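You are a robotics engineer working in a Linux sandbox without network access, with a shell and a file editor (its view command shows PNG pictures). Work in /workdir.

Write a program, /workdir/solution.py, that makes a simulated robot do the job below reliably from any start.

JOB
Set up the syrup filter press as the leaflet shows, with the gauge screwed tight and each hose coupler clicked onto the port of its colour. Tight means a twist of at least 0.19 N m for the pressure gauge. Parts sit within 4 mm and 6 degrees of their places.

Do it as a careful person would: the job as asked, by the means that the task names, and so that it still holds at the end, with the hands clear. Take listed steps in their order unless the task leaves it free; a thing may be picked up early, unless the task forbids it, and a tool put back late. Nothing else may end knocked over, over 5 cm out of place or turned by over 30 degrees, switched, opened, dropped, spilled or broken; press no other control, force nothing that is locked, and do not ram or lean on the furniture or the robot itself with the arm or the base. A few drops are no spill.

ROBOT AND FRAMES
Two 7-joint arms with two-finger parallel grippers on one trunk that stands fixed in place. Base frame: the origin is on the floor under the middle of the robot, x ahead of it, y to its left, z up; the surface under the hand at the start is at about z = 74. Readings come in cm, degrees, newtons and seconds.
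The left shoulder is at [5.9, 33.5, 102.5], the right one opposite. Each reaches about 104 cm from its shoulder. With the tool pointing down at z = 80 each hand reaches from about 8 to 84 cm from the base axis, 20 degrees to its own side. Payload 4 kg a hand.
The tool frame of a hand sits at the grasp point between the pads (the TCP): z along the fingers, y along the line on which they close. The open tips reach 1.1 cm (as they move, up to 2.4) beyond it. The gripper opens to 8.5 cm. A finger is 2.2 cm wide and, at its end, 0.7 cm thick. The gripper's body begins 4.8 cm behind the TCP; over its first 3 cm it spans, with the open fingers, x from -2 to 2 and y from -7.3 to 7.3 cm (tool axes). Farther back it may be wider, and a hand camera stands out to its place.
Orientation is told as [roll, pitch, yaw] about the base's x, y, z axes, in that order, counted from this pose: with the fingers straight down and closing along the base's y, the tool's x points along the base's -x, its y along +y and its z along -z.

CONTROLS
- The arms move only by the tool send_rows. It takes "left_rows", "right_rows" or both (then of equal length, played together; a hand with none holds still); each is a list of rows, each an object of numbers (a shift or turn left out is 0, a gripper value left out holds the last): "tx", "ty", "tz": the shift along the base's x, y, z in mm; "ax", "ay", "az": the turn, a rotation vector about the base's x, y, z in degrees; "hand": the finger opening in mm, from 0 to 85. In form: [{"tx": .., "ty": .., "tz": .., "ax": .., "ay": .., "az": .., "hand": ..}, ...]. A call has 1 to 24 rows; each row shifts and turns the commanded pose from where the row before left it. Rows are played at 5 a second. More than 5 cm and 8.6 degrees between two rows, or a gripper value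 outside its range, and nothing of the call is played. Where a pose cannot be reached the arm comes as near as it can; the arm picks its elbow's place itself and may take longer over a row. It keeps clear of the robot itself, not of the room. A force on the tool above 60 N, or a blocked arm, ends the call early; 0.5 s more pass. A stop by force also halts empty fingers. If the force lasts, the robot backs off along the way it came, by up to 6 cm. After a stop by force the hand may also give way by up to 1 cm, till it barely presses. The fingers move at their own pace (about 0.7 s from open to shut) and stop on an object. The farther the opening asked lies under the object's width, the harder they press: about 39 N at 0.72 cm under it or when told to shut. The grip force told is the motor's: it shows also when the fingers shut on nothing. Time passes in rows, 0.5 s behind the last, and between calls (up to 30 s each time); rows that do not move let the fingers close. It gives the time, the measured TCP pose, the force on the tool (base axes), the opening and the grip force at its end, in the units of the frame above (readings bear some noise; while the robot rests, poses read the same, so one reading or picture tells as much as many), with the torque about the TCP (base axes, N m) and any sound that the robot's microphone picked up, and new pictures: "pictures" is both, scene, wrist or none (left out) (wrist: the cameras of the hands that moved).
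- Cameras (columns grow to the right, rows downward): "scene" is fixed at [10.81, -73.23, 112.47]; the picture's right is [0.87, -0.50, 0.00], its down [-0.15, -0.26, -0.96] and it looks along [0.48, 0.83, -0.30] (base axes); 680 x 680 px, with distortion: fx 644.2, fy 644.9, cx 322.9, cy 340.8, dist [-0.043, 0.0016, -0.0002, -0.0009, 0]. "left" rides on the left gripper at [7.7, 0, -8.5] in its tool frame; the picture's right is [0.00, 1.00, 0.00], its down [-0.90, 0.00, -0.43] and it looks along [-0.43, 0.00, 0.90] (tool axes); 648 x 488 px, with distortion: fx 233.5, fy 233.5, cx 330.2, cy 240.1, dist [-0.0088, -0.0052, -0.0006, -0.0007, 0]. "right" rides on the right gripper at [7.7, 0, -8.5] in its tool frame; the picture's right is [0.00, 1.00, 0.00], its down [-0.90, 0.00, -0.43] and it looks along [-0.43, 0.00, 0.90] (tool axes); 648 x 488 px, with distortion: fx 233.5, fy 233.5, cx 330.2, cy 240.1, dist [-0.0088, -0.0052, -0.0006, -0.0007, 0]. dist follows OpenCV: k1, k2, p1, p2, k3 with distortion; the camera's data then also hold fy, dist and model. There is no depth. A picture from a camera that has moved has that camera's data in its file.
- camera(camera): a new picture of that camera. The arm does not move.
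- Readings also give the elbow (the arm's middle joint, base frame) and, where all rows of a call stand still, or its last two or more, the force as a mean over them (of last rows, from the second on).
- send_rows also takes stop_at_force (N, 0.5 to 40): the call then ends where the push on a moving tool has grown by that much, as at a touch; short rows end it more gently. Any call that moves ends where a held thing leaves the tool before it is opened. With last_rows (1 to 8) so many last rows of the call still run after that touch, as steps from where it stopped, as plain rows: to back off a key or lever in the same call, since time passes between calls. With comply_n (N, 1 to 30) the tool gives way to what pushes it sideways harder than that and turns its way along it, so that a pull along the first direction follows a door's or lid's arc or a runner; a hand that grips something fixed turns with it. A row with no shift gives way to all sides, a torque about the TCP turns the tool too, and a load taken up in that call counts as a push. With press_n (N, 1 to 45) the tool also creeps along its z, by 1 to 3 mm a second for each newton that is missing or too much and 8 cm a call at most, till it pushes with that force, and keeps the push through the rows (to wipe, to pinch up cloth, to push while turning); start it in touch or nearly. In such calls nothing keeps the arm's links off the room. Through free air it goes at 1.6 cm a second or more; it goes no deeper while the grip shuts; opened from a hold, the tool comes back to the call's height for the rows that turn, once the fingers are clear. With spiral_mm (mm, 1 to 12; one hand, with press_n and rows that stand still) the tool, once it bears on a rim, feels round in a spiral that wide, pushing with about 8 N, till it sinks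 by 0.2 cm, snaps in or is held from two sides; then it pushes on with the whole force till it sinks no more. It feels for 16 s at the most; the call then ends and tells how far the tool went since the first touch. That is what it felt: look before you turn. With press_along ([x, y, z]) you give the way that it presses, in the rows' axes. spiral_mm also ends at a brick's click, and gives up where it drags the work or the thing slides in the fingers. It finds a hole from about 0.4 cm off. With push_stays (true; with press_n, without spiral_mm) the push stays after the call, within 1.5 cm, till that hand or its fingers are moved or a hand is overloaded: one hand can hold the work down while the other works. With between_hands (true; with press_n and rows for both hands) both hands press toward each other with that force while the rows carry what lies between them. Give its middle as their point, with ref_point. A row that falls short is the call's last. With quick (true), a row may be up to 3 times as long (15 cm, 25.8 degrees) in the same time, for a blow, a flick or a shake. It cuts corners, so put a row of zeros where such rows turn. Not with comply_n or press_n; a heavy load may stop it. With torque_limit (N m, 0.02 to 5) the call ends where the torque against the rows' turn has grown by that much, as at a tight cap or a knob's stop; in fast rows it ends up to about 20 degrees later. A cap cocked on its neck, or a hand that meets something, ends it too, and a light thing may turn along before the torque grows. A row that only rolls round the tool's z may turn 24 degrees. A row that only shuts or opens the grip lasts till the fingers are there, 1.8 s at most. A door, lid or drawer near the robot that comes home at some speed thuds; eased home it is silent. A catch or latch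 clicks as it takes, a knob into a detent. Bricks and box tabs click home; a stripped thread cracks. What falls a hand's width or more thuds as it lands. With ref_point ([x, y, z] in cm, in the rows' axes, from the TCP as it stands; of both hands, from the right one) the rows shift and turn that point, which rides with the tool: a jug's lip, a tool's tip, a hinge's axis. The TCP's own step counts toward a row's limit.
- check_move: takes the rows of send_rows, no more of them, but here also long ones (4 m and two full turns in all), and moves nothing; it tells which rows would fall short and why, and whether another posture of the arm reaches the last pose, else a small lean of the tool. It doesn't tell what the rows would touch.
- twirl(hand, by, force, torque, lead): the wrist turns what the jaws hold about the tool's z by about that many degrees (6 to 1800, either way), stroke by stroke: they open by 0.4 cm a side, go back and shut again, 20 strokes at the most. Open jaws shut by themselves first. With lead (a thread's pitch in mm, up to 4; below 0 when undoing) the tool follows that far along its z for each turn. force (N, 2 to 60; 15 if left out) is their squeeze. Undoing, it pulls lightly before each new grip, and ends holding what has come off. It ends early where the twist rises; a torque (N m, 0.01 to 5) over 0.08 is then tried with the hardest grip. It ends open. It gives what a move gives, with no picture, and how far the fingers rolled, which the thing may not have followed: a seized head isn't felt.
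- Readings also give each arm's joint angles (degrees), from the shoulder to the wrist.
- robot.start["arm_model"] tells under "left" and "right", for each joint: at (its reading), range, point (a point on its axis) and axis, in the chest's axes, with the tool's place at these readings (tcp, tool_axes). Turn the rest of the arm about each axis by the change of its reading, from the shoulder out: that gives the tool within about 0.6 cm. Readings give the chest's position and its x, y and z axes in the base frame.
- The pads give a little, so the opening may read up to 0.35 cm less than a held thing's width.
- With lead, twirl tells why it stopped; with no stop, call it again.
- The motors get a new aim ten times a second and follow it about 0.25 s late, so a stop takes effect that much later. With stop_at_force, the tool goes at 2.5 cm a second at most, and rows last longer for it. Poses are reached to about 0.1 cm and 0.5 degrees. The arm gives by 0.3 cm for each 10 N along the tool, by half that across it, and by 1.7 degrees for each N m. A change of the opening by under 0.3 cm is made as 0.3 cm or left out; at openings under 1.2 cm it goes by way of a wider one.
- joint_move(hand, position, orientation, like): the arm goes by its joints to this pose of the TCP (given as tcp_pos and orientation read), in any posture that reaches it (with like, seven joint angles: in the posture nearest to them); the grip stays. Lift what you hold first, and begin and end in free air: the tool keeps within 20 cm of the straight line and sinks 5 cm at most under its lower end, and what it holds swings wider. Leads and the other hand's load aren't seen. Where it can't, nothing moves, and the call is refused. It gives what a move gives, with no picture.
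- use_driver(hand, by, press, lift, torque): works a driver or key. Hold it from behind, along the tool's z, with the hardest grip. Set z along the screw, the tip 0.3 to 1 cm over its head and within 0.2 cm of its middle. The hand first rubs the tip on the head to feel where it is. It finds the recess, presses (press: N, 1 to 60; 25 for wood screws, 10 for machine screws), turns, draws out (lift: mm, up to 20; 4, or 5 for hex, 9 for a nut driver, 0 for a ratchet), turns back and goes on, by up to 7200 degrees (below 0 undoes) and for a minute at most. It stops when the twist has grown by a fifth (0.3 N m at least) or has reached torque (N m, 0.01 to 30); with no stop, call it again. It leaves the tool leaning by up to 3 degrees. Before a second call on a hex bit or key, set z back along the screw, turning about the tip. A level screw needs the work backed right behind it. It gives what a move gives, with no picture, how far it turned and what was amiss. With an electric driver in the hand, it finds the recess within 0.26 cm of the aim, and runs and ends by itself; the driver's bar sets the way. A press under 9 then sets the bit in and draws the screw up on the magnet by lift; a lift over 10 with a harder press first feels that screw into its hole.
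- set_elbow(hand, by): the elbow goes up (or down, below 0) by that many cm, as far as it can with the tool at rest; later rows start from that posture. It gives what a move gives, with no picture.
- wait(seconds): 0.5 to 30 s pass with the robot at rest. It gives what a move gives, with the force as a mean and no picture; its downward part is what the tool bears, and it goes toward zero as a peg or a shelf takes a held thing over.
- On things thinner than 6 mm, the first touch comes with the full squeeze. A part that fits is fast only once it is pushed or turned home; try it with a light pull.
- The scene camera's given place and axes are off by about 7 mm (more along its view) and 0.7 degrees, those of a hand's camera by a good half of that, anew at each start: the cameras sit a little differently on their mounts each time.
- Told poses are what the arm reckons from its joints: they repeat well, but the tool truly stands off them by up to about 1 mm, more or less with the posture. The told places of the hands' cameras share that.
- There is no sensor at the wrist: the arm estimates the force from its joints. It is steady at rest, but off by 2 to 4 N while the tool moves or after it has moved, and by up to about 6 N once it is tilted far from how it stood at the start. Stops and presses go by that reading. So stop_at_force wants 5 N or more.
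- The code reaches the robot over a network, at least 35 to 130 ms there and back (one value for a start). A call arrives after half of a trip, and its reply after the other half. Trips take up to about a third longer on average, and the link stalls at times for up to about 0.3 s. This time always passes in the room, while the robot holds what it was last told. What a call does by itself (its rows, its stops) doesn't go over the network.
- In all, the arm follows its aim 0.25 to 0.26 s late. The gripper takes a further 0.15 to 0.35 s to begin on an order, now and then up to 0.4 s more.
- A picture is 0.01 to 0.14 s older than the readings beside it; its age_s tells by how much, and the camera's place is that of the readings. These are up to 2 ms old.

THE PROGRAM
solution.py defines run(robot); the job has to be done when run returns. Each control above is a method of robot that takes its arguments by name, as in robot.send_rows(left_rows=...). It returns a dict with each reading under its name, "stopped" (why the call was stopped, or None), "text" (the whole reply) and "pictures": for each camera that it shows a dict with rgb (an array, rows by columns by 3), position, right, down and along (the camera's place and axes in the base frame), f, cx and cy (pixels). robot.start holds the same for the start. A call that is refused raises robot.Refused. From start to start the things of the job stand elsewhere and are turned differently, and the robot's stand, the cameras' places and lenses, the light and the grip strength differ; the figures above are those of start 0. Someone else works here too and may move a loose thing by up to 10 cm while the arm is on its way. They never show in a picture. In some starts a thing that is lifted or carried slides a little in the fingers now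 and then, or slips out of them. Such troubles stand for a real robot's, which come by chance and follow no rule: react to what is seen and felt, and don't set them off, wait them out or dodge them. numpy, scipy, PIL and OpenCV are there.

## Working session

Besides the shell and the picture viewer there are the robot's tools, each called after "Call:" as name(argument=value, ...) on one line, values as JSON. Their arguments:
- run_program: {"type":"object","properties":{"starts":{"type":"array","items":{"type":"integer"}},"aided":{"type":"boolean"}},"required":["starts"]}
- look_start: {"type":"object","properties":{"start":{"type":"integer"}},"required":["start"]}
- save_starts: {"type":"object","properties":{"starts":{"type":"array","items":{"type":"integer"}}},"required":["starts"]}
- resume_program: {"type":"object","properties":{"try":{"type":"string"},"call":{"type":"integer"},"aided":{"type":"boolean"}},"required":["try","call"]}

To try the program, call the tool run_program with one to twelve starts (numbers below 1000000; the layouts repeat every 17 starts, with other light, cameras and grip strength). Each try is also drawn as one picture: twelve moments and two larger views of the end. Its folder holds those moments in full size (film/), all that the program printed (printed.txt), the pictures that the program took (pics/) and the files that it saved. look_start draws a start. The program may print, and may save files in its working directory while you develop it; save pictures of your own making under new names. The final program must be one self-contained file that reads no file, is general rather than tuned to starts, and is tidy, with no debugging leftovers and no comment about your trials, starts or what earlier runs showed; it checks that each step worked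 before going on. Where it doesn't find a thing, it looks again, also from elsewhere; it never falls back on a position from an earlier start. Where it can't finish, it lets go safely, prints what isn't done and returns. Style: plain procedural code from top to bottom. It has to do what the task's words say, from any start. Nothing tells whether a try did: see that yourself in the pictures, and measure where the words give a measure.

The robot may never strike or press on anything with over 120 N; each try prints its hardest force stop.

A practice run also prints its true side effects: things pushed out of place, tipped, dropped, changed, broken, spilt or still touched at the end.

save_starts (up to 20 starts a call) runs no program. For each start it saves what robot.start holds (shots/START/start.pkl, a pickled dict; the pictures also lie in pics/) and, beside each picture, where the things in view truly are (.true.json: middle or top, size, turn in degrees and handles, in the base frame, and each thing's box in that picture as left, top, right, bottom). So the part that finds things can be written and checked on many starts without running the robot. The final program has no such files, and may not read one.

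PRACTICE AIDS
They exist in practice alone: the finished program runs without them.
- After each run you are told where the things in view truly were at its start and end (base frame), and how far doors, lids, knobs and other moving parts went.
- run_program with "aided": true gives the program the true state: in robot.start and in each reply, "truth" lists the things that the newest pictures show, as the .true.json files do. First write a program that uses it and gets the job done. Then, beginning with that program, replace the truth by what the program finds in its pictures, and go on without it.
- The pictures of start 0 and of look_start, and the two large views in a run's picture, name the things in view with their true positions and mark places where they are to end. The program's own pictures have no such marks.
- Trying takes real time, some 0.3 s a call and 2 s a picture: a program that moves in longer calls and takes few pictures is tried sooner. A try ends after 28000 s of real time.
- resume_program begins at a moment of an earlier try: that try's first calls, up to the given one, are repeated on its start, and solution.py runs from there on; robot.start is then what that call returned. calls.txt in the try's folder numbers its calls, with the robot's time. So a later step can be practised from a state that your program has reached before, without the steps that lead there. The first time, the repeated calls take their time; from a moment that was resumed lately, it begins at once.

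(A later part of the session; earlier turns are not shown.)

```bash
cd /workdir && ls && wc -l src/*.py && cat build.sh devtail.py pr
```

```text
__pycache__
build.sh
devlib.py
devtail.py
geo.py
m1.py
m2.py
m3.py
meas.py
mkstate.py
off.py
pics
pr
py
runs
sheet.py
shots
solution.py
src
start0
t_detect.py
t_map.py
t_nook.py
t_pick.py
t_plan.py
t_small.py
tmp
truthlib.py
  278 src/a_base.py
  347 src/b_vision.py
  265 src/c_arm.py
  235 src/d_plan.py
  135 src/e_steps.py
  374 src/f_steps.py
   17 src/y_dev.py
 1651 total
#!/bin/bash
cd /workdir; cat src/*.py $@ devtail.py > solution.py; python -m py_compile solution.py


# ---- development wrapper
import pickle as _pk, time as _tm
_run = run
class _Spy:
    def __init__(s, r): s.r = r; s.start = r.start; s.Refused = r.Refused; s.n = 0; s.f = open('log.pkl', 'wb'); s.t0 = _tm.process_time(); s.save('start', {}, r.start)
    def save(s, name, k, r):
        r = dict(r)
        if r.get('truth') and r.get('pictures'): TRUTH[:] = r['truth']
        if r.get('pictures'): r['pictures'] = {c: {**p, 'rgb': cv2.imencode('.jpg', np.asarray(p['rgb'])[:, :, ::-1], [1, 96, cv2.IMWRITE_JPEG_SAMPLING_FACTOR, 0x111111])[1]} for c, p in r['pictures'].items()}
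        st = dict(things=[(t.kind, t.pose.copy()) for t in getattr(S, 'things', [])], mount=dict(getattr(S, 'mount', {})), table=getattr(S, 'table', 74))
        _pk.dump((s.n, name, k, r, st), s.f); s.f.flush()
    def __getattr__(s, name):
        def f(**k):
            s.n += 1
            r = getattr(s.r, name)(**k); s.save(name, k, r)
            h = k.get('hand') or ('left' if 'left_rows' in k else 'right' if 'right_rows' in k else None)
            extra = [l[:230] for l in r['text'].split('\n') if not l.startswith(('left_', 'right_', 'chest', 'clock')) and 'joints allow' not in l]
            if name == 'check_move':
                if 'short' in r['text']: print(f'   #{s.n} check', extra)
            elif h: print(f'   #{s.n}', r['clock'], name[:5], h[0], {a: b for a, b in k.items() if not a.endswith('rows') and a not in ('hand', 'position', 'orientation', 'like', 'press_along')} or '', r[h + '_tcp_pos'], r[h + '_orientation'], 'F', r[h + '_ft_force'], 'T', r[h + '_wrist_torque'], 'w', r[h + '_grip_width'], 'q', [round(x) for x in r[h + '_joint angles']], *extra)
            else: print(f'   #{s.n}', name, *k.values(), *[e for e in extra if 'sound' in e or 'heard' in e])
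            return r
        return f
def run(robot):
    np.set_printoptions(precision=2, suppress=True, linewidth=200)
    spy = _Spy(robot); w = _tm.time()
    _run(spy)
    spy.camera(camera='scene'); judge()
    print('cpu', round(_tm.process_time() - spy.t0), 'wall', round(_tm.time() - w)); print(' ' * 2500)
#!/bin/bash
# pr run [grep-pattern]
sed 's/ q \[[^]]*\]//; s/; the commanded pose.*//; s/ (\(left\|right\) hand)//' /workdir/runs/$1/printed.txt | grep -E "${2:-.}" | cut -c1-${3:-230}
```

```bash
cd /workdir && cat src/a_base.py
```

```text
"""Sets up the syrup filter press: plates, wedge, hose couplers, pressure gauge.

Things are found by fitting their outlines to the pictures of the hand cameras.
Grips and ways are chosen by testing reach and clearance against those shapes.
Lengths are in cm, angles in degrees; a pose is a 4 x 4 matrix in the base frame.
"""
from functools import lru_cache
from heapq import heapify, heappop, heappush
from itertools import islice, product
from types import SimpleNamespace as Record

import cv2
import numpy as np
from numpy.linalg import inv, norm
from scipy.spatial.transform import Rotation

S = Record()  # all that is known during one run; filled in by begin()

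HANDS = ("left", "right")
SIDE = {"left": 1, "right": -1}
OTHER = {"left": "right", "right": "left"}
UP = np.array([0.0, 0.0, 1.0])
FINGERS_DOWN = np.diag([-1.0, 1.0, -1.0, 1.0])
TABLE_HEIGHT = 74.0


# ---------------------------------------------------------------- poses

def frame(at=(0, 0, 0), yaw=0.0, pitch=0.0, roll=0.0):
    pose = np.eye(4)
    pose[:3, :3] = Rotation.from_euler("xyz", [roll, pitch, yaw], degrees=True).as_matrix()
    pose[:3, 3] = at
    return pose


def apply(pose, points):
    return np.asarray(points, float) @ pose[:3, :3].T + pose[:3, 3]


def shifted(pose, by):
    pose = pose.copy()
    pose[..., :3, 3] += by
    return pose


def turned(pose, vector, pivot):
    turn = np.eye(4)
    turn[:3, :3] = Rotation.from_rotvec(vector, degrees=True).as_matrix()
    turn[:3, 3] = pivot - turn[:3, :3] @ pivot
    return turn @ pose


def backed(tool, by):
    return shifted(tool, -by * tool[..., :3, 2])


def difference(start, end):
    """The shift and the rotation vector that lead from one pose to another."""
    turn = Rotation.from_matrix(end[:3, :3] @ start[:3, :3].T).as_rotvec(degrees=True)
    return end[:3, 3] - start[:3, 3], turn


def heading(vector):
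    return np.degrees(np.arctan2(vector[1], vector[0]))


def lean(pose):
    return np.degrees(np.arccos(np.clip(pose[2, 2], -1, 1)))


def wrap(angle):
    return (angle + 180) % 360 - 180


def unit(vectors):
    return vectors / (norm(vectors, axis=-1, keepdims=True) + 1e-9)


def span(reach, step):
    count = int(round(reach / step))
    return np.arange(-count, count + 1) * step


# ---------------------------------------------------------------- shapes
# The stand's x runs from its head block to its tail wall; a plate's x goes through
# its thickness. Each origin lies in the middle of the underside, with z up.

STACK = ("frame", "waffle", "frame", "waffle", "frame", "waffle", "frame", "end plate", "wedge")
THICK = {"frame": 2.0, "waffle": 1.2, "end plate": 1.6, "wedge": 2.4}
TALL = {"frame": 11.6, "waffle": 13.0, "end plate": 13.0, "wedge": 14.4}
COLOUR = {"frame": "blue", "waffle": "white", "end plate": "dark", "wedge": "yellow",
          "red coupler": "red", "green coupler": "green", "gauge": "white"}
COUPLERS = ("red coupler", "green coupler")
FITTINGS = (*COUPLERS, "gauge")
RACKS = {"frame rack": ("end plate", "frame", "frame", "frame", "frame"),
         "waffle rack": ("waffle", "waffle", "waffle", "wedge")}
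TAB_WIDTH, EAR_LOW, EAR_TOP, SLOT_FLOOR = 3.0, 8.1, 9.4, 0.8
HEAD_FACE, TAIL_FACE, RAIL_TOP = -5.73, 10.25, 10.1
PLATE_SEAT = RAIL_TOP - EAR_LOW
PORT_X, PORT_Y, PORT_SEAT, PORT_TOP = -10.35, 5.2, 11.4, 12.6
PIPE_SEAT, PIPE_TOP = 26.2, 27.0
COUPLER_RADIUS, COUPLER_LENGTH, BARB_WIDTH, GAUGE_WIDTH = 1.14, 4.6, 1.15, 4.15
LEAFLET_ON_PLINTH = frame((0, 0, 8.55), pitch=29.8)
UNSEEN, SMOOTH, SHARP = range(3)  # which edges of a solid show: none, its silhouette, or all


def box(x, y, z, drawn=SHARP):
    """A solid: middle, half sizes, whether it is round, which of its edges show."""
    limits = np.array([v if np.ndim(v) else (-v, v) for v in (x, y, z)], float)
    return np.r_[limits.mean(1), abs(limits[:, 1] - limits[:, 0]) / 2, 0, drawn]


def drum(x, y, radius, z, drawn=SHARP):
    return np.array([x, y, np.mean(z), radius, radius, (z[1] - z[0]) / 2, 1, drawn])


def ring(x, y, z, radius):
    angles = np.radians(np.arange(0, 360, 45))
    return [(x + radius * np.cos(a), y + radius * np.sin(a), z) for a in angles]


def slots(rack):
    return [np.array([5.0 * i - 2.5 * (len(RACKS[rack]) - 1), 0, SLOT_FLOOR])
            for i in range(len(RACKS[rack]))]


def holder_solids(rack):
    half = 2.5 * len(RACKS[rack]) + 0.4
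    cuts = [slot[0] + side * (THICK[kind] / 2 + 0.15)
            for slot, kind in zip(slots(rack), RACKS[rack]) for side in (-1, 1)]
    walls = np.reshape([-half, *cuts, half], (-1, 2))
    return [box(half, 6, (0, SLOT_FLOOR))] + [box(wall, 6, (SLOT_FLOOR, 5)) for wall in walls]


@lru_cache(None)
def solids(kind):
    if kind in THICK:
        half = THICK[kind] / 2
        rows = [box(half, 7.2, (EAR_LOW, EAR_TOP)), box(half, TAB_WIDTH / 2, (EAR_TOP, TALL[kind]))]
        if kind == "frame":
            rows += [box(half, 5.45, z) for z in ((0.3, 1.3), (6.9, EAR_LOW))]
            rows += [box(half, (4.2 * side, 5.45 * side), (1.3, 6.9)) for side in (-1, 1)]
        elif kind == "wedge":
            rows += [box(half, 5.45, (4.5, EAR_LOW)), box(half, 5.45, (3.0, 4.5), UNSEEN)]
        else:
            rows += [box(half, 5.45, (0.3, EAR_LOW))]
        rows += [box(0.5, 5.0, (0, 3.0 if kind == "wedge" else 0.3), UNSEEN)]
    elif kind in COUPLERS:
        rows = [drum(0, 0, 1.14, (0, 2.38), SMOOTH), drum(0, 0, 0.8, (2.38, 2.78), SMOOTH),
                drum(0, 0, 0.55, (2.78, 4.6))]
    elif kind == "gauge":
        rows = [drum(0, 0, 0.9, (0, 1.2), UNSEEN), drum(0, 0, 2.1, (1.2, 2.9)), drum(0, 0, 1.95, (2.9, 3.07))]
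    elif kind == "stand":
        rows = [box(12.85, 8, (0, 1.4)), box((-12.22, -5.83), 6.9, (1.4, 11.2)),
                box((10.3, 12.1), 6.9, (1.4, 10.8)), drum(PORT_X, 0, 0.71, (11.2, PIPE_SEAT)),
                drum(PORT_X, 0, 0.45, (PIPE_SEAT, PIPE_TOP))]
        for side in (-1, 1):
            rows += [box((-5.83, 10.3), (5.66 * side, 6.52 * side), (8.9, RAIL_TOP)),
                     drum(PORT_X, PORT_Y * side, 1.49, (11.2, PORT_SEAT)),
                     drum(PORT_X, PORT_Y * side, 0.52, (PORT_SEAT, PORT_TOP))]
    elif kind in RACKS:
        rows = holder_solids(kind)
        for slot, plate in zip(slots(kind), RACKS[kind]):
            rows += list(solids(plate) + np.r_[slot, np.zeros(5)])
    elif kind == "leaflet":
        rows = [box((0, 0.1), 21, (0, 30.0))]
    elif kind == "plinth":
        rows = [box((-0.7, 19.7), 24.9, (0, 8.0)), box((8, 19), 21, (8.0, 20), UNSEEN)]
    else:
        rows = holder_solids(kind.replace("holder", "rack"))
    return np.array(rows)


@lru_cache(None)
def marks(kind):
    """Points on a thing's surface, by the colour they should show."""
    if kind in THICK:
        half = THICK[kind] / 2
        points = [(0, y, EAR_TOP) for y in (-6.5, -4.5, -2.5, 2.5, 4.5, 6.5)] + [(0, 0, TALL[kind])]
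        points += [(x, y, z) for x in (-half, half)
                   for y, z in ((0, 10.5), (-6, 8.8), (6, 8.8), (-4.9, 6), (4.9, 6))]
        found = {COLOUR[kind]: points}
    elif kind in COUPLERS:
        found = {COLOUR[kind]: [p for z in (0.4, 1.2, 2.0) for p in ring(0, 0, z, 1.14)]}
    elif kind == "gauge":
        found = {"white": ring(0, 0, 3.07, 0.6) + ring(0, 0, 3.07, 1.4)}
    elif kind == "stand":
        found = {"red": ring(PORT_X, -PORT_Y, PORT_SEAT, 1.0),
                 "green": ring(PORT_X, PORT_Y, PORT_SEAT, 1.0)}
    elif kind == "leaflet":
        found = {"white": [(0, y, z) for y in (-20, -10, 0, 10, 20) for z in (1, 8, 15, 22, 29)]}
    else:
        found = {}
        for slot, plate in zip(slots(kind), RACKS[kind]) if kind in RACKS else ():
            found.setdefault(COLOUR[plate], []).extend(marks(plate)[COLOUR[plate]][:7] + slot)
    return {colour: np.array(points, float) for colour, points in found.items()}


def tip_reach(opening):
    """How far the finger tips stand beyond the TCP."""
    return np.sqrt(5.7 ** 2 - (opening / 2 - 0.6) ** 2) - 3.3


def finger_solids(opening):
    gap, tip = opening / 2, tip_reach(opening)
    halves = [(1.1, (gap, gap + 0.72), (tip - 3.75, tip)), (0.8, (gap + 0.72, gap + 1.45), (tip - 4.4, tip - 0.6))]
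    return np.array([box(x, side * np.array(y), z) for x, y, z in halves for side in (-1, 1)])


def link_solids(opening):
    """The bars that carry the fingers, each as a chain of small blocks."""
    gap, tip = opening / 2, tip_reach(opening)
    swing = np.arcsin((0.6 - gap) / 5.7) + 0.58
    knuckle = (3.06 + 3.17 * np.cos(swing), 3.17 * np.sin(swing) - 8.35)
    inner, outer = (gap + 0.75, tip - 4.45), (gap + 2.55, tip - 5.1)
    bars = [(1.85, inner, (1.32, -7.75), 7), (1.35, outer, knuckle, 7), (1.35, knuckle, (3.06, -8.35), 4),
            (0.8, inner, outer, 3)]
    return np.array([box(x, (side * y - 0.55, side * y + 0.55), (z - 0.55, z + 0.55))
                     for x, one, two, count in bars for y, z in np.linspace(one, two, count) for side in (-1, 1)])


def palm_solids():
    """The gripper's body with the camera and its bracket."""
    return np.array([box(2.0, 3.7, (-10, -7.6)), box(2.0, 2.0, (-7.6, -5.0)), drum(0, 0, 3.8, (-22, -10)),
                     box((-5.4, -3), 1.75, (-12, -8.2)), box((3.5, 7.5), 4.7, (-16.4, -14)),
                     box((3.7, 7), 0.6, (-12.5, -10)), box((6.5, 9.8), 1.3, (-11.4, -8.2))])


def thing(kind, pose):
    return Record(kind=kind, pose=pose, solids=solids(kind))


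def gather(things):
    """All solids of some things, each with its own axes and middle in the base frame."""
    rows = np.vstack([t.solids for t in things])
    return Record(axes=np.array([t.pose[:3, :3] for t in things for _ in t.solids]),
                  middle=np.vstack([apply(t.pose, t.solids[:, :3]) for t in things]),
                  half=rows[:, 3:6], round=rows[:, 6] > 0)


def distance(world, points, within=8.0):
    """From each point to the nearest solid (below zero inside), told up to a limit."""
    nearest = np.full(len(points), float(within))
    extent = np.einsum("mij,mj->mi", abs(world.axes), world.half) + within
    close = ((world.middle + extent > points.min(0)) & (world.middle - extent < points.max(0))).all(1)
    for axes, middle, half, is_round in zip(world.axes[close], world.middle[close], world.half[close],
                                            world.round[close]):
        offset = points - middle
        near = np.flatnonzero(np.einsum("ij,ij->i", offset, offset) < (norm(half) + within) ** 2)
        if len(near):
            local = axes.T @ offset[near].T
            if is_round:
                out = np.array([np.hypot(local[0], local[1]) - half[0], abs(local[2]) - half[2]])
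            else:
                out = abs(local) - half[:, None]
            gap = np.sqrt((np.maximum(out, 0) ** 2).sum(0)) + np.minimum(out.max(0), 0)
            nearest[near] = np.minimum(nearest[near], gap)
    return nearest


def hidden(world, eye, points):
    """Which points cannot be seen from the eye."""
    scale = world.axes / np.maximum(world.half - 0.03, 0.01)[:, None, :]
    start = np.einsum("mi,mij->jm", eye - world.middle, scale)[..., None]
    ray = scale.transpose(2, 0, 1) @ (points - eye).T + 1e-9
    one, two = (-1 - start) / ray, (1 - start) / ray
    enter, leave = np.minimum(one, two), np.maximum(one, two)
    if world.round.any():
        s, r = start[:2, world.round], ray[:2, world.round]
        a, b = (r * r).sum(0), (r * s).sum(0)
        root = np.sqrt(np.maximum(b * b - a * ((s * s).sum(0) - 1), 0))
        enter[:2, world.round], leave[:2, world.round] = (-b - root) / a, (-b + root) / a
    enter, leave = enter.max(0), leave.min(0)
    return ((enter < leave) & (enter < 1) & (leave > 0)).any(0)


def others(*left_out):
    return [t for t in S.things if not any(t is one for one in left_out)]
```

```bash
cd /workdir && cat src/b_vision.py
```

```text
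# ---------------------------------------------------------------- seeing

def make_view(hand, reply):
    picture = reply["pictures"][hand]
    lens = np.array([[picture["f"], 0, picture["cx"]],
                     [0, picture.get("fy", picture["f"]), picture["cy"]], [0, 0, 1]], float)
    rgb = np.asarray(picture["rgb"], np.float32)
    grid = cv2.initUndistortRectifyMap(lens, np.array(picture.get("dist", np.zeros(5)), float),
                                       None, lens, rgb.shape[1::-1], cv2.CV_32FC1)
    rgb = cv2.remap(rgb, *grid, cv2.INTER_CUBIC, borderMode=cv2.BORDER_REPLICATE)
    pose = frame(picture["position"])
    axes = np.column_stack([picture[axis] for axis in ("right", "down", "along")])
    pose[:3, :3] = Rotation.from_matrix(axes).as_matrix()
    opening = reply[hand + "_grip_width"]
    gripper = np.vstack([finger_solids(opening), link_solids(opening), palm_solids()[:2]])
    gripper[:, 3:6] += 0.15
    return Record(hand=hand, told=pose, lens=lens, maps={},
                  rgb=np.clip(cv2.GaussianBlur(rgb, (0, 0), 0.6), 0, 255),
                  gripper=Record(pose=tool_pose(hand, reply), solids=gripper))


def camera_pose(view):
    return view.told @ S.mount[view.hand]


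def projection(view):
    return view.lens @ inv(camera_pose(view))[:3]


def ramp(value, low, high):
    return np.clip((value - low) / (high - low), 0, 1)


def colour_map(view, colour, slack=0):
    """How much each pixel, or one within the slack, looks like a colour."""
    if (colour, slack) not in view.maps:
        hue, vivid, light = cv2.split(cv2.cvtColor(view.rgb / 255, cv2.COLOR_RGB2HSV))
        if colour == "white":
            match = ramp(vivid, 0.36, 0.22) * ramp(light, 0.35, 0.55)
        elif colour == "dark":
            match = ramp(vivid, 0.55, 0.4) * ramp(light, 0.9, 0.6) * ramp(abs(hue - 215), 20, 40)
        else:
            middle, width, least = {"red": (0, 15, 0.3), "green": (125, 50, 0.14),
                                    "blue": (215, 25, 0.2), "yellow": (50, 12, 0.5)}[colour]
            match = (ramp(abs(wrap(hue - middle)), width + 3, width - 3)
                     * ramp(vivid, least * 0.7, least * 1.2) * ramp(light, 0.06, 0.14))
        view.maps[colour, slack] = cv2.dilate(match, np.ones((2 * slack + 1,) * 2, np.uint8))
    return view.maps[colour, slack]


def edge_map(view, blur):
    """The edge direction at each pixel, as a complex number of twice its angle."""
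    if blur not in view.maps:
        across, down = (cv2.Sobel(view.rgb, -1, *order, scale=1 / 8) for order in ((1, 0), (0, 1)))
        xx, yy, xy = (cv2.GaussianBlur(term.sum(2), (0, 0), 0.6)
                      for term in (across * across, down * down, across * down))
        power = xx + yy
        power = np.maximum(power, 0.5 * cv2.dilate(power, np.ones((3, 3), np.uint8))) + 60
        real, imaginary = (cv2.GaussianBlur(term / power, (0, 0), blur) for term in (xx - yy, 2 * xy))
        view.maps[blur] = real + 1j * imaginary
    return view.maps[blur]


@lru_cache(None)
def box_edges(kind, step):
    """Points and directions along the edges of a shape's boxes."""
    whole, axes, edges = gather([thing(kind, np.eye(4))]), np.eye(3), [np.zeros((0, 6))]
    for middle, half, (is_round, drawn) in (np.split(row, [3, 6]) for row in solids(kind)):
        for axis, one, two in product(range(3), (-1, 1), (-1, 1)) if drawn and not is_round else ():
            first, second = one * axes[axis - 1], two * axes[axis - 2]
            along = np.linspace(-1, 1, int(2 * half[axis] / step) + 3)[1:-1, None]
            line = middle + half * (first + second + along * axes[axis])
            filled = [distance(whole, line + 0.03 * nudge) < 0
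                      for nudge in (first - second, second - first, first + second)]
            line = line[~(filled[0] | filled[1]) | filled[2]]
            edges.append(np.c_[line, np.tile(axes[axis], (len(line), 1))])
    return np.vstack(edges)


def drum_edges(solid, eye, step):
    """Points and directions along the rims of a drum, and along its flanks as an eye sees them."""
    middle, half, edges = solid[:3], solid[3:6], []
    angles = np.linspace(0, 2 * np.pi, max(12, int(8 * half[0] / step)), endpoint=False)
    out, eye = np.c_[np.cos(angles), np.sin(angles), 0 * angles], eye - middle
    for end in (-1, 1):
        shown = (solid[7] == SHARP) | ((out @ eye > half[0]) != (end * eye[2] > half[2]))
        edges.append(np.c_[middle + half * (out + end * UP), -out[:, 1], out[:, 0], 0 * angles][shown])
    along = np.linspace(-1, 1, int(3 * half[2] / step) + 3)[1:-1, None]
    for side in (-1, 1) if norm(eye[:2]) > half[0] and half[2] > 0.25 else ():
        angle = np.radians(heading(eye)) + side * np.arccos(half[0] / norm(eye[:2]))
        flank = middle + half * ([np.cos(angle), np.sin(angle), 0] + along * UP)
        edges.append(np.c_[flank, np.tile(UP, (len(flank), 1))])
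    return np.vstack(edges)


def outline(item, eye, step):
    """Edge points and directions of a thing, in the base frame."""
    eye = apply(inv(item.pose), eye)
    edges = np.vstack([box_edges(item.kind, step), *[drum_edges(row, eye, step) for row in item.solids if row[6] * row[7]]])
    return apply(item.pose, edges[:, :3]), edges[:, 3:] @ item.pose[:3, :3].T


def pixels(matrix, points):
    rays = points @ matrix[:, :3].T + matrix[:, 3]
    return rays[:, :2] / np.maximum(rays[:, 2:], 0.01)


def in_sight(view, points, world):
    at = pixels(projection(view), points)
    seen = ((at > 6) & (at < np.array(view.rgb.shape[1::-1]) - 7)).all(1)
    seen[seen] = ~hidden(world, camera_pose(view)[:3, 3], points[seen])
    return seen


def seen_edges(view, item, world, step):
    """The visible edge points of a thing, their pixels and their normals in the picture."""
    points, directions = outline(item, camera_pose(view)[:3, 3], step)
    seen = in_sight(view, points, world)
    points, matrix = points[seen], projection(view)
    at = pixels(matrix, points)
    along = unit(pixels(matrix, points + 0.01 * directions[seen]) - at)
    return points, at, along[:, ::-1] * [-1, 1]


def sample_step(item):
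    return 0.25 if item.kind in FITTINGS else 0.4 if item.kind in THICK else 0.7


def look_up(image, matrix, points, shifts):
    """Values of an image under points, for each shift of them."""
    rays = (points @ matrix[:, :3].T + matrix[:, 3]).T.astype(np.float32)
    rays = rays[:, None, :] + (matrix[:, :3] @ shifts.T).astype(np.float32)[:, :, None]
    column, row = (rays[:2] / np.maximum(rays[2], 0.1) + 0.5).astype(np.int32)
    return image[row.clip(0, image.shape[0] - 1), column.clip(0, image.shape[1] - 1)]


def agreement(found, normals):
    return (found @ (normals[:, 0] - 1j * normals[:, 1]) ** 2).real


NO_SHIFT = np.zeros((1, 3))


def edge_votes(item, views, shifts=NO_SHIFT, blur=0.5):
    """How many points of a thing's outline lie on like edges, for each shift, and how many are in sight."""
    votes, count = np.zeros(len(shifts)), 0
    for view in views:
        world = gather(others(item) + [item, view.gripper])
        points, _, normals = seen_edges(view, item, world, sample_step(item) * (2 if blur > 1 else 1))
        votes += agreement(look_up(edge_map(view, blur), projection(view), points, shifts), normals)
        count += len(points)
    return votes, count


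def evidence(item, views, shifts=NO_SHIFT, blur=0.5):
    """Compares poses of one thing: each edge found counts for a pose, each one missing against it."""
    votes, count = edge_votes(item, views, shifts, blur)
    return votes - 0.1 * count


def edge_share(item, views, shifts=NO_SHIFT, blur=0.5):
    votes, count = edge_votes(item, views, shifts, blur)
    return np.maximum(votes, 0) / (count + 8)


def colour_share(item, views, shifts=NO_SHIFT, blur=0.5):
    share = np.ones(len(shifts))
    worlds = [gather(others(item) + [item, view.gripper]) for view in views]
    for colour, spots in marks(item.kind).items():
        spots, total, count = apply(item.pose, spots), 0.25, 0.5
        for view, world in zip(views, worlds):
            seen = spots[in_sight(view, spots, world)]
            total += look_up(colour_map(view, colour, int(blur)), projection(view), seen, shifts).sum(1)
            count += len(seen)
        share *= ramp(total / count, 0, 0.7) ** (1 / len(marks(item.kind)))
    return share


def spill(item, views, shifts=NO_SHIFT):
    """The share of a coupler's near surroundings that show its colour; none where its pose is right."""
    if item.kind not in COUPLERS:
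        return np.zeros(len(shifts))
    halo = apply(item.pose, skin([drum(0, 0, 1.45, (-0.3, 2.7)), drum(0, 0, 0.8, (2.7, 3.1))], 0.6))
    total, count = 0, 1
    for view in views:
        eye = camera_pose(view)[:3, 3]
        body = gather([Record(pose=item.pose, solids=item.solids[:2] + [0, 0, 0, 0.15, 0.15, 0.15, 0, 0])])
        beside = halo[~hidden(body, eye, 2 * halo - eye)]
        total += look_up(colour_map(view, COLOUR[item.kind]), projection(view), beside, shifts).sum(1)
        count += len(beside)
    return total / count


def likeness(item, views, shifts=NO_SHIFT, blur=0.5):
    """How strongly the edges and colours in the views speak for a thing's pose, for each shift."""
    return (np.maximum(evidence(item, views, shifts, blur), 0) * colour_share(item, views, shifts, blur)
            * (1 - spill(item, views, shifts)) ** 4)


def likeness_if_free(item, views, shifts=NO_SHIFT, blur=0.5):
    """The likeness, or none where the thing would lie inside of another one."""
    core = apply(item.pose, item.solids[:, :3]) + shifts[:, None]
    room = distance(gather(others(item)), core.reshape(-1, 3), 2.0).reshape(len(shifts), -1)
    return likeness(item, views, shifts, blur) * (room > 0.4 * item.solids[:, 3:6].min(1)).all(1)


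def best_pose(item, views, poses, shifts, blur, measure=likeness):
    """Puts a thing at the best of some poses and shifts."""
    best = (-np.inf, item.pose)
    for item.pose in poses:
        score = measure(item, views, shifts, blur)
        if score.max() > best[0]:
            best = (score.max(), shifted(item.pose, shifts[score.argmax()]))
    item.pose = best[1]


def level_shifts(reach, step):
    return np.array(list(product(span(reach, step), span(reach, step), [0.0])))


def find_edges(view, at, normals, reach):
    """How far along each normal the picture has an edge, and how clear it is."""
    if reach > 4:
        jumps = level_shifts(reach, 1)[:, :2]
        edges = edge_map(view, 1.0)
        column, row = (at + jumps[:, None]).round().astype(int).transpose(2, 0, 1)
        found = edges[row.clip(0, edges.shape[0] - 1), column.clip(0, edges.shape[1] - 1)]
        jump = jumps[agreement(found, normals).argmax()]
        offset, weight = find_edges(view, at + jump, normals, 3)
        return offset + normals @ jump, weight
    steps = span(reach + 1, 0.5)
    profile = 0
    for aside in (-1, 0, 1):
        line = (at + aside * normals[:, ::-1] * [-1, 1])[:, None] + steps[:, None] * normals[:, None]
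        profile = profile + cv2.remap(view.rgb, line.astype(np.float32), None, cv2.INTER_CUBIC,
                                      borderMode=cv2.BORDER_REPLICATE) / 3
    slope = norm(profile[:, 2:] - profile[:, :-2], axis=2)
    before, middle, after = slope[:, :-2], slope[:, 1:-1], slope[:, 2:]
    merit = (middle > before) * (middle >= after) * np.sqrt(middle) * np.exp(-(steps[2:-2] / reach) ** 2)
    best = np.arange(len(at)), merit.argmax(1)
    a, b, c = before[best], middle[best], after[best]
    offset = steps[2:-2][best[1]] + np.clip(0.25 * (a - c) / (a - 2 * b + c - 1e-6), -0.5, 0.5)
    return offset, ramp(b, 5, 30) * (merit[best] > 0)


def refine(items, views, spread, reaches=(4, 3, 2, 1.5), axes=None, calibrate=()):
    """Fits poses, and the mounts of some hands' cameras, to the edges in the views.

    spread tells how far the three shifts and three turns may be off, in the given
    frame or else along the base's axes about the thing's origin.
    """
    firmness = 1 / np.r_[np.tile(np.maximum(spread, 1e-4), len(items)), [0.5] * 6 * len(calibrate)] ** 2
    moved = np.zeros(len(firmness))
    for reach in reaches:
        blocks, errors, weights = [], [], []
        for view, (index, item) in product(views, enumerate(items)):
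            world = gather(others(*items) + items + [view.gripper])
            points, at, normals = seen_edges(view, item, world, sample_step(item))
            if len(points) == 0:
                continue
            matrix = projection(view)
            depth = points @ matrix[2, :3] + matrix[2, 3]
            slope = (normals @ matrix[:2, :3] - np.outer((normals * at).sum(1), matrix[2, :3])) / depth[:, None]
            block = np.zeros((len(points), len(firmness)))
            columns = [(index, frame(item.pose[:3, 3]) if axes is None else axes, 1)]
            if view.hand in calibrate:
                columns.append((len(items) + calibrate.index(view.hand), camera_pose(view), -1))
            for column, base, sign in columns:
                twist = np.radians(np.cross(points - base[:3, 3], slope))
                block[:, 6 * column:6 * column + 6] = sign * np.c_[slope @ base[:3, :3], twist @ base[:3, :3]]
            error, weight = find_edges(view, at, normals, reach)
            blocks.append(block)
            errors.append(error)
            weights.append(weight / 3)
        if not blocks:
            return
        block, error, weight = np.vstack(blocks), np.concatenate(errors), np.concatenate(weights)
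        change = np.zeros(len(firmness))
        for _ in range(6):
            trust = weight / (1 + ((error - block @ change) / (0.3 * reach)) ** 2)
            change = np.linalg.solve(block.T @ (block * trust[:, None]) + np.diag(firmness),
                                     block.T @ (trust * error) - firmness * moved)
        moved += change
        change = change.reshape(-1, 2, 3)
        for item, (shift, turn) in zip(items, change):
            base = frame(item.pose[:3, 3]) if axes is None else axes
            item.pose = shifted(turned(item.pose, base[:3, :3] @ turn, base[:3, 3]), base[:3, :3] @ shift)
        for hand, (shift, turn) in zip(calibrate, change[len(items):]):
            S.mount[hand] = S.mount[hand] @ turned(frame(shift), turn, shift)


def colour_spots(views, colour, height, size, count):
    """Places at a height over the table where the views show a patch of a colour."""
    (x, y), (deep, wide) = (S.stand.pose[:2, 3], (32, 68)) if S.stand else ((58, 0), (42, 110))
    xs, ys = x + span(deep, 0.5), y + span(wide, 0.5)
    grid = np.stack(np.meshgrid(xs, ys, [S.table + height], indexing="ij"), -1).reshape(-1, 3)
    total, looks = np.zeros(len(grid)), np.full(len(grid), 0.5)
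    for view in views:
        seen = in_sight(view, grid, gather([view.gripper]))
        match = look_up(colour_map(view, colour, 1), projection(view), grid, np.zeros((1, 3)))[0] * seen
        taken = np.flatnonzero(match > 0.1)
        seen[taken] = in_sight(view, grid[taken], gather(S.things + [view.gripper]))
        total += match * seen
        looks += seen
    plan = (total / looks).reshape(len(xs), len(ys))
    plan = cv2.GaussianBlur(plan, (0, 0), 0.7 * size) - 0.7 * cv2.GaussianBlur(plan, (0, 0), 2 * size)
    peaks = np.flatnonzero((plan == cv2.dilate(plan, np.ones((7, 7), np.uint8))) & (plan > 0.02))
    return grid[peaks[np.argsort(-plan.ravel()[peaks])[:count]]]


def search(kind, views, seeds, resting, reach, yaws):
    """Yields a shape's best fit about each seed point; resting is its pose with the seed as origin."""
    step, blur, measure = (0.25, 1.0, likeness_if_free) if kind in FITTINGS else (0.5, 2.0, likeness)
    for seed in seeds:
        item = thing(kind, np.eye(4))
        best_pose(item, views, [frame(seed, yaw) @ resting for yaw in yaws], level_shifts(reach, step), blur, measure)
        poses = [turned(item.pose, yaw * UP, seed) for yaw in span(6, 1.5)]
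        best_pose(item, views, poses, level_shifts(0.8, 0.2), 1.0, measure)
        refine([item], views, (0.5, 0.5, 0, 0, 0, 5), (3, 2))
        item.likeness = measure(item, views)[0]
        item.score = edge_share(item, views)[0] * colour_share(item, views)[0]
        yield item


def detect(kind, views):
    """The likeliest place of a thing that rests on the table and is not yet known."""
    around = np.arange(0, 360, 6)
    if kind == "stand":
        reds, greens = (colour_spots(views, colour, PORT_SEAT, 3, 5) for colour in ("red", "green"))
        tries = [([red], frame((-PORT_X, PORT_Y, -PORT_SEAT)), 1.5, heading(green - red) - 90 + span(15, 3))
                 for red, green in product(reds, greens) if abs(norm(green - red) - 2 * PORT_Y) < 2.5]
    elif kind == "frame rack":
        tries = [(colour_spots(views, "blue", 10, 10, 2), frame((-2.5, 0, -10)), 6, around)]
    elif kind == "waffle rack":
        tries = [(colour_spots(views, "yellow", 10, 6, 3), frame((-7.5, 0, -10)), 5, around)]
    elif kind == "leaflet":
        tries = [([S.stand.pose[:3, 3] + [15, 0, 0]], LEAFLET_ON_PLINTH, 12, span(21, 3))]
    elif kind == "gauge":
        tries = [(colour_spots(views, "white", 3.07, 4, 8), frame((0, 0, -3.07)), 1.5, [0])]
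    else:
        seeds = colour_spots(views, COLOUR[kind], 1.15, 2.5, 3)
        tries = [(seeds, frame((-1.3, 0, 0), pitch=90), 1.25, around[::2]),
                 (seeds, frame((0, 0, -1.15)), 1.25, [0])]
    found = [item for one in tries for item in search(kind, views, *one)]
    return max(found, key=lambda item: item.likeness * item.score, default=None)
```

```bash
cd /workdir && cat src/c_arm.py
```

```text
# ---------------------------------------------------------------- reach and clearance

UPPER_ARM, FOREARM, WRIST_TO_TCP = 42.1, 31.5, 31.0


def tool_pose(hand, reply=None):
    reply = reply or S.reply
    roll, pitch, yaw = reply[hand + "_orientation"]
    return frame(reply[hand + "_tcp_pos"], yaw, pitch, roll) @ FINGERS_DOWN


def posture(hand, tools):
    """Joint angles, elbow and wrist for tool poses, with the elbow up."""
    along = tools[..., :3, 2]
    wrist = tools[..., :3, 3] - WRIST_TO_TCP * along
    line = wrist - S.shoulder[hand]
    stretch = norm(line, axis=-1)
    out = unit(line * [1, 1, 0])
    inner = (UPPER_ARM ** 2 + stretch ** 2 - FOREARM ** 2) / (2 * UPPER_ARM * stretch)
    slope = np.arccos(line[..., 2] / stretch) - np.arccos(np.clip(inner, -1, 1))
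    upper = np.sin(slope)[..., None] * out + np.cos(slope)[..., None] * UP
    elbow = S.shoulder[hand] + UPPER_ARM * upper
    fore, hinge = unit(wrist - elbow), np.cross(UP, out)
    knuckle = unit(np.cross(fore, along))

    def angle(first, second, axis):
        return np.arctan2((np.cross(first, second) * axis).sum(-1), (first * second).sum(-1))

    joints = [-SIDE[hand] * np.arctan2(out[..., 1], out[..., 0]), slope, 0 * slope,
              angle(upper, fore, hinge), SIDE[hand] * angle(hinge, knuckle, fore),
              angle(fore, along, knuckle), SIDE[hand] * angle(knuckle, -tools[..., :3, 1], along)]
    return Record(joints=np.degrees(np.stack(joints, -1)), elbow=elbow, wrist=wrist, stretch=stretch)


def strain(hand, tools):
    """0 where the arm is at ease in a pose, 1 at the most that it is asked to do."""
    arm = posture(hand, tools)
    q = np.moveaxis(arm.joints, -1, 0)
    limits = [(arm.stretch, 66, 72.2), (arm.stretch, 36, 28), (abs(q[0]), 75, 110),
              (abs(q[4]), 90, 135), (q[5], 35, 16), (q[5], 100, 111), (abs(q[6]), 125, 155),
              (norm((arm.wrist - S.shoulder[hand])[..., :2], axis=-1), 24, 17), (arm.wrist[..., 0], 20, 10)]
    return np.maximum(np.max([(value - easy) / (most - easy) for value, easy, most in limits], 0), 0)


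def skin(shape, step):
    """Points all over the surface of some solids."""
    points = []
    for solid in shape:
        lines = [np.linspace(-1, 1, int(np.ceil(2 * half / step)) + 1) for half in solid[3:6]]
        grid = np.array(list(product(*lines)))
        grid = grid[abs(grid).max(1) == 1]
        if solid[6]:
            grid[:, :2] = unit(grid[:, :2]) * abs(grid[:, :2]).max(1, keepdims=True)
        points.append(solid[:3] + grid * solid[3:6])
    return np.vstack(points)


@lru_cache(None)
def hand_points(opening):
    """Points of the hand in the tool frame, and the room that each one needs."""
    groups = [(skin(finger_solids(opening), 1.1), 0.1), (skin(link_solids(opening), 1.9), 0.25),
              (skin(palm_solids(), 2.0), 0.7),
              (np.outer([-23, -25, -27], UP), 5.2), (np.outer([-29, -31], UP), 7.0)]
    return (np.vstack([points for points, _ in groups]),
            np.concatenate([np.full(len(points), room) for points, room in groups]))


def surroundings(*left_out, added=()):
    table = Record(pose=frame((60, 0, S.table)), solids=np.array([box(70, 150, (-20, 0))]))
    return gather([*others(*left_out), *added, table])


def room_for(world, poses, points, room=0.0):
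    """The least spare room of some points that ride along, at each pose."""
    placed = points @ poses[:, :3, :3].transpose(0, 2, 1) + poses[:, None, :3, 3]
    gaps = distance(world, placed.reshape(-1, 3), np.max(room) + 3.0)
    return (gaps.reshape(len(poses), -1) - room).min(1)


def clearance(hand, tools, opening, world):
    """The spare room of the hand and forearm at each tool pose."""
    tools = np.asarray(tools)
    points, room = hand_points(round(opening, 1))
    spare = [room_for(world, tools, points[part], room[part]) for part in (room < 1, room >= 1)]
    arm = posture(hand, tools)
    forearm = np.linspace(arm.wrist, arm.elbow, 8)
    spare.append(distance(world, forearm.reshape(-1, 3), 11.0).reshape(8, -1).min(0) - 8)
    return np.min(spare, 0)


def gap_to_other_arm(hand, tools):
    arm, other = posture(hand, tools), tool_pose(OTHER[hand])
    joints = [other[:3, 3], backed(other, WRIST_TO_TCP)[:3, 3], np.array(S.reply[OTHER[hand] + "_elbow"]),
              S.shoulder[OTHER[hand]]]
    theirs = np.vstack([np.linspace(a, b, 8) for a, b in zip(joints, joints[1:])])
    mine = np.concatenate([np.linspace(tools[:, :3, 3], arm.wrist, 6), np.linspace(arm.wrist, arm.elbow, 5)])
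    return norm(mine[:, :, None] - theirs, axis=-1).min((0, 2))


# ---------------------------------------------------------------- ways through free air

def to_numbers(pose):
    """A pose as its place, the tilt of its z from the vertical, and a turn about that z."""
    tilt = unit(np.cross(UP, pose[:3, 2])) * lean(pose)
    level = turned(pose, -tilt, pose[:3, 3])
    return np.r_[pose[:3, 3], tilt[:2], heading(level[:3, 0])]


def to_poses(numbers):
    tilt = Rotation.from_rotvec(np.c_[numbers[:, 3:5], np.zeros(len(numbers))], degrees=True)
    poses = np.tile(np.eye(4), (len(numbers), 1, 1))
    poses[:, :3, :3] = (tilt * Rotation.from_rotvec(np.outer(numbers[:, 5], UP), degrees=True)).as_matrix()
    poses[:, :3, 3] = numbers[:, :3]
    return poses


def row_counts(corners):
    legs = np.diff(corners, axis=0)
    return np.maximum(norm(legs[:, :3], axis=1) / 2.2, norm(legs[:, 3:], axis=1) / 7)


def detours(start, goal, riders):
    """Ways from start to goal by two corners, shortest first.

    A rider is a frame fixed to the tool whose tilt and turn change evenly on the way.
    """
    ways = {}
    for index, rider in enumerate(riders):
        first, last = to_numbers(start @ rider), to_numbers(goal @ rider)
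        turn = wrap(last[5] - first[5])
        top = max(first[2], last[2])
        heights = [0, top, top + 3] + [S.table + h for h in (22, 28, 34, 40) if S.table + h > top + 4]
        for whole, height, back_one, back_two, upright in product(
                (turn, turn - np.copysign(360, turn)), heights, (0, 6, 13, 22), (0, 6, 13, 22), (0, 1)):
            end = np.r_[last[:5], first[5] + whole]
            corners = np.array([first, first, end, end])
            corners[1:3, 2] = np.maximum(corners[1:3, 2], height)
            corners[1:3, 0] -= (back_one, back_two)
            corners[1:3, 3:5] *= 1 - upright
            length = row_counts(corners).sum() + 0.1 * (back_one + back_two)
            ways[index, corners.round().tobytes()] = (length, corners, rider)
    for _, corners, rider in sorted(ways.values(), key=lambda way: way[0]):
        legs = [np.linspace(a, b, int(np.ceil(count)) + 1)[1:]
                for a, b, count in zip(corners, corners[1:], row_counts(corners))]
        yield to_poses(np.vstack([corners[:1], *legs])) @ inv(rider)


def routes(hand, start, goal, opening, load=None):
    """Yields tool paths within reach that keep the hand and its load clear of all things."""
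    world, riders = surroundings(load), [FINGERS_DOWN]
    if load is not None:
        held = inv(start) @ load.pose
        cargo = apply(held, skin(load.solids, 1.2))
        if lean(load.pose) < 25 and lean(goal @ held) < 25:
            riders = [shifted(held, -held[:3, 3])]

    def spare(tools):
        room = np.minimum(clearance(hand, tools, opening, world), gap_to_other_arm(hand, tools) - 17)
        return room if load is None else np.minimum(room, room_for(world, tools, cargo, 0.3))

    ends = np.array([start, goal])
    room_at_ends, most = spare(ends) - 0.15, max(1.1, strain(hand, ends).max() + 0.05)
    for tools in detours(start, goal, riders):
        if strain(hand, tools).max() > most:
            continue
        if abs(np.diff(posture(hand, tools).joints, axis=0)).max(initial=0) > 30:
            continue
        away = norm(tools[:, None, :3, 3] - ends[:, :3, 3], axis=2)
        needed = np.minimum((room_at_ends + 0.15 * away).min(1), 1.5)
        if all((spare(tools[part]) >= needed[part]).all() for part in (np.s_[::4], np.s_[:])):
            yield tools


# ---------------------------------------------------------------- moving

def call(name, **arguments):
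    S.reply = getattr(S.robot, name)(**arguments)
    S.sounds.update(sound for sound in ("snap", "thud") if sound in str(S.reply.get("heard")))
    return S.reply


def opening_of(hand):
    return S.reply[hand + "_grip_width"]


def force_on(hand):
    return np.array(S.reply[hand + "_ft_force"])


def rows_through(start, poses, step=4.5, turn_step=8.0):
    rows = []
    for pose in poses:
        shift, turn = difference(start, pose)
        count = int(np.ceil(max(norm(shift) / step, norm(turn) / turn_step, 1)))
        values = np.r_[shift * 10, turn] / count
        rows += [dict(zip(("tx", "ty", "tz", "ax", "ay", "az"), values.tolist())) for _ in range(count)]
        start = pose
    return rows


def move(hand, poses, step=4.5, opening=None, **options):
    """Takes the tool through some poses; tells whether it got to the last one."""
    rows = rows_through(S.aim[hand], poses, step) + [{}]
    if opening is not None:
        rows[0]["hand"] = 10.0 * opening
    for part in np.array_split(rows, int(np.ceil(len(rows) / 24))):
        if call("send_rows", **{hand + "_rows": list(part)}, **options)["stopped"]:
            break
    shift, turn = difference(poses[-1], tool_pose(hand))
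    if S.reply["stopped"] or norm(shift) > 0.6 or norm(turn) > 3:
        S.aim[hand] = tool_pose(hand)
        return norm(shift) < 0.15 and norm(turn) < 1
    S.aim[hand] = poses[-1]
    return True


def take_up_drift(hand):
    """Draws the pose that is held to be commanded toward the measured one; for use in free air."""
    shift, turn = difference(S.aim[hand], tool_pose(hand))
    S.aim[hand] = shifted(turned(S.aim[hand], 0.5 * turn, S.aim[hand][:3, 3]), 0.7 * shift)


def set_fingers(hand, opening):
    call("send_rows", **{hand + "_rows": [{"hand": 10.0 * opening}, {}, {}]})


def falls_short(hand, tools):
    waypoints = tools[np.unique(np.linspace(0, len(tools) - 1, 24).round().astype(int))]
    answer = S.robot.check_move(**{hand + "_rows": rows_through(S.aim[hand], waypoints, 400, 180)})
    return "would fall short" in answer["text"]


def travel(hand, goal, opening=None, load=None):
    """Goes to a tool pose through free air; tells whether that worked."""
    start = tool_pose(hand)
    held = None if load is None else inv(start) @ load.pose
    widest = max(opening_of(hand), opening or 0)
    for tools in islice(routes(hand, start, goal, widest, load), 4):
        if falls_short(hand, tools):
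            continue
        arrived = move(hand, tools, opening=opening)
        take_up_drift(hand)
        if load is not None:
            load.pose = tool_pose(hand) @ held
        return arrived
    return False


def swing_to(hand, goal):
    """Goes by the joints into the elbow-up posture; for use high over the table."""
    angles = Rotation.from_matrix((goal @ FINGERS_DOWN)[:3, :3]).as_euler("xyz", degrees=True)
    try:
        call("joint_move", hand=hand, position=goal[:3, 3].tolist(), orientation=angles.tolist(),
             like=posture(hand, goal).joints.tolist())
    except S.robot.Refused as e:
        print(e)  # DEV
        return False
    S.aim[hand] = tool_pose(hand)
    return True


def look(hand):
    return make_view(hand, {**S.reply, "pictures": S.robot.camera(camera=hand)["pictures"]})
```

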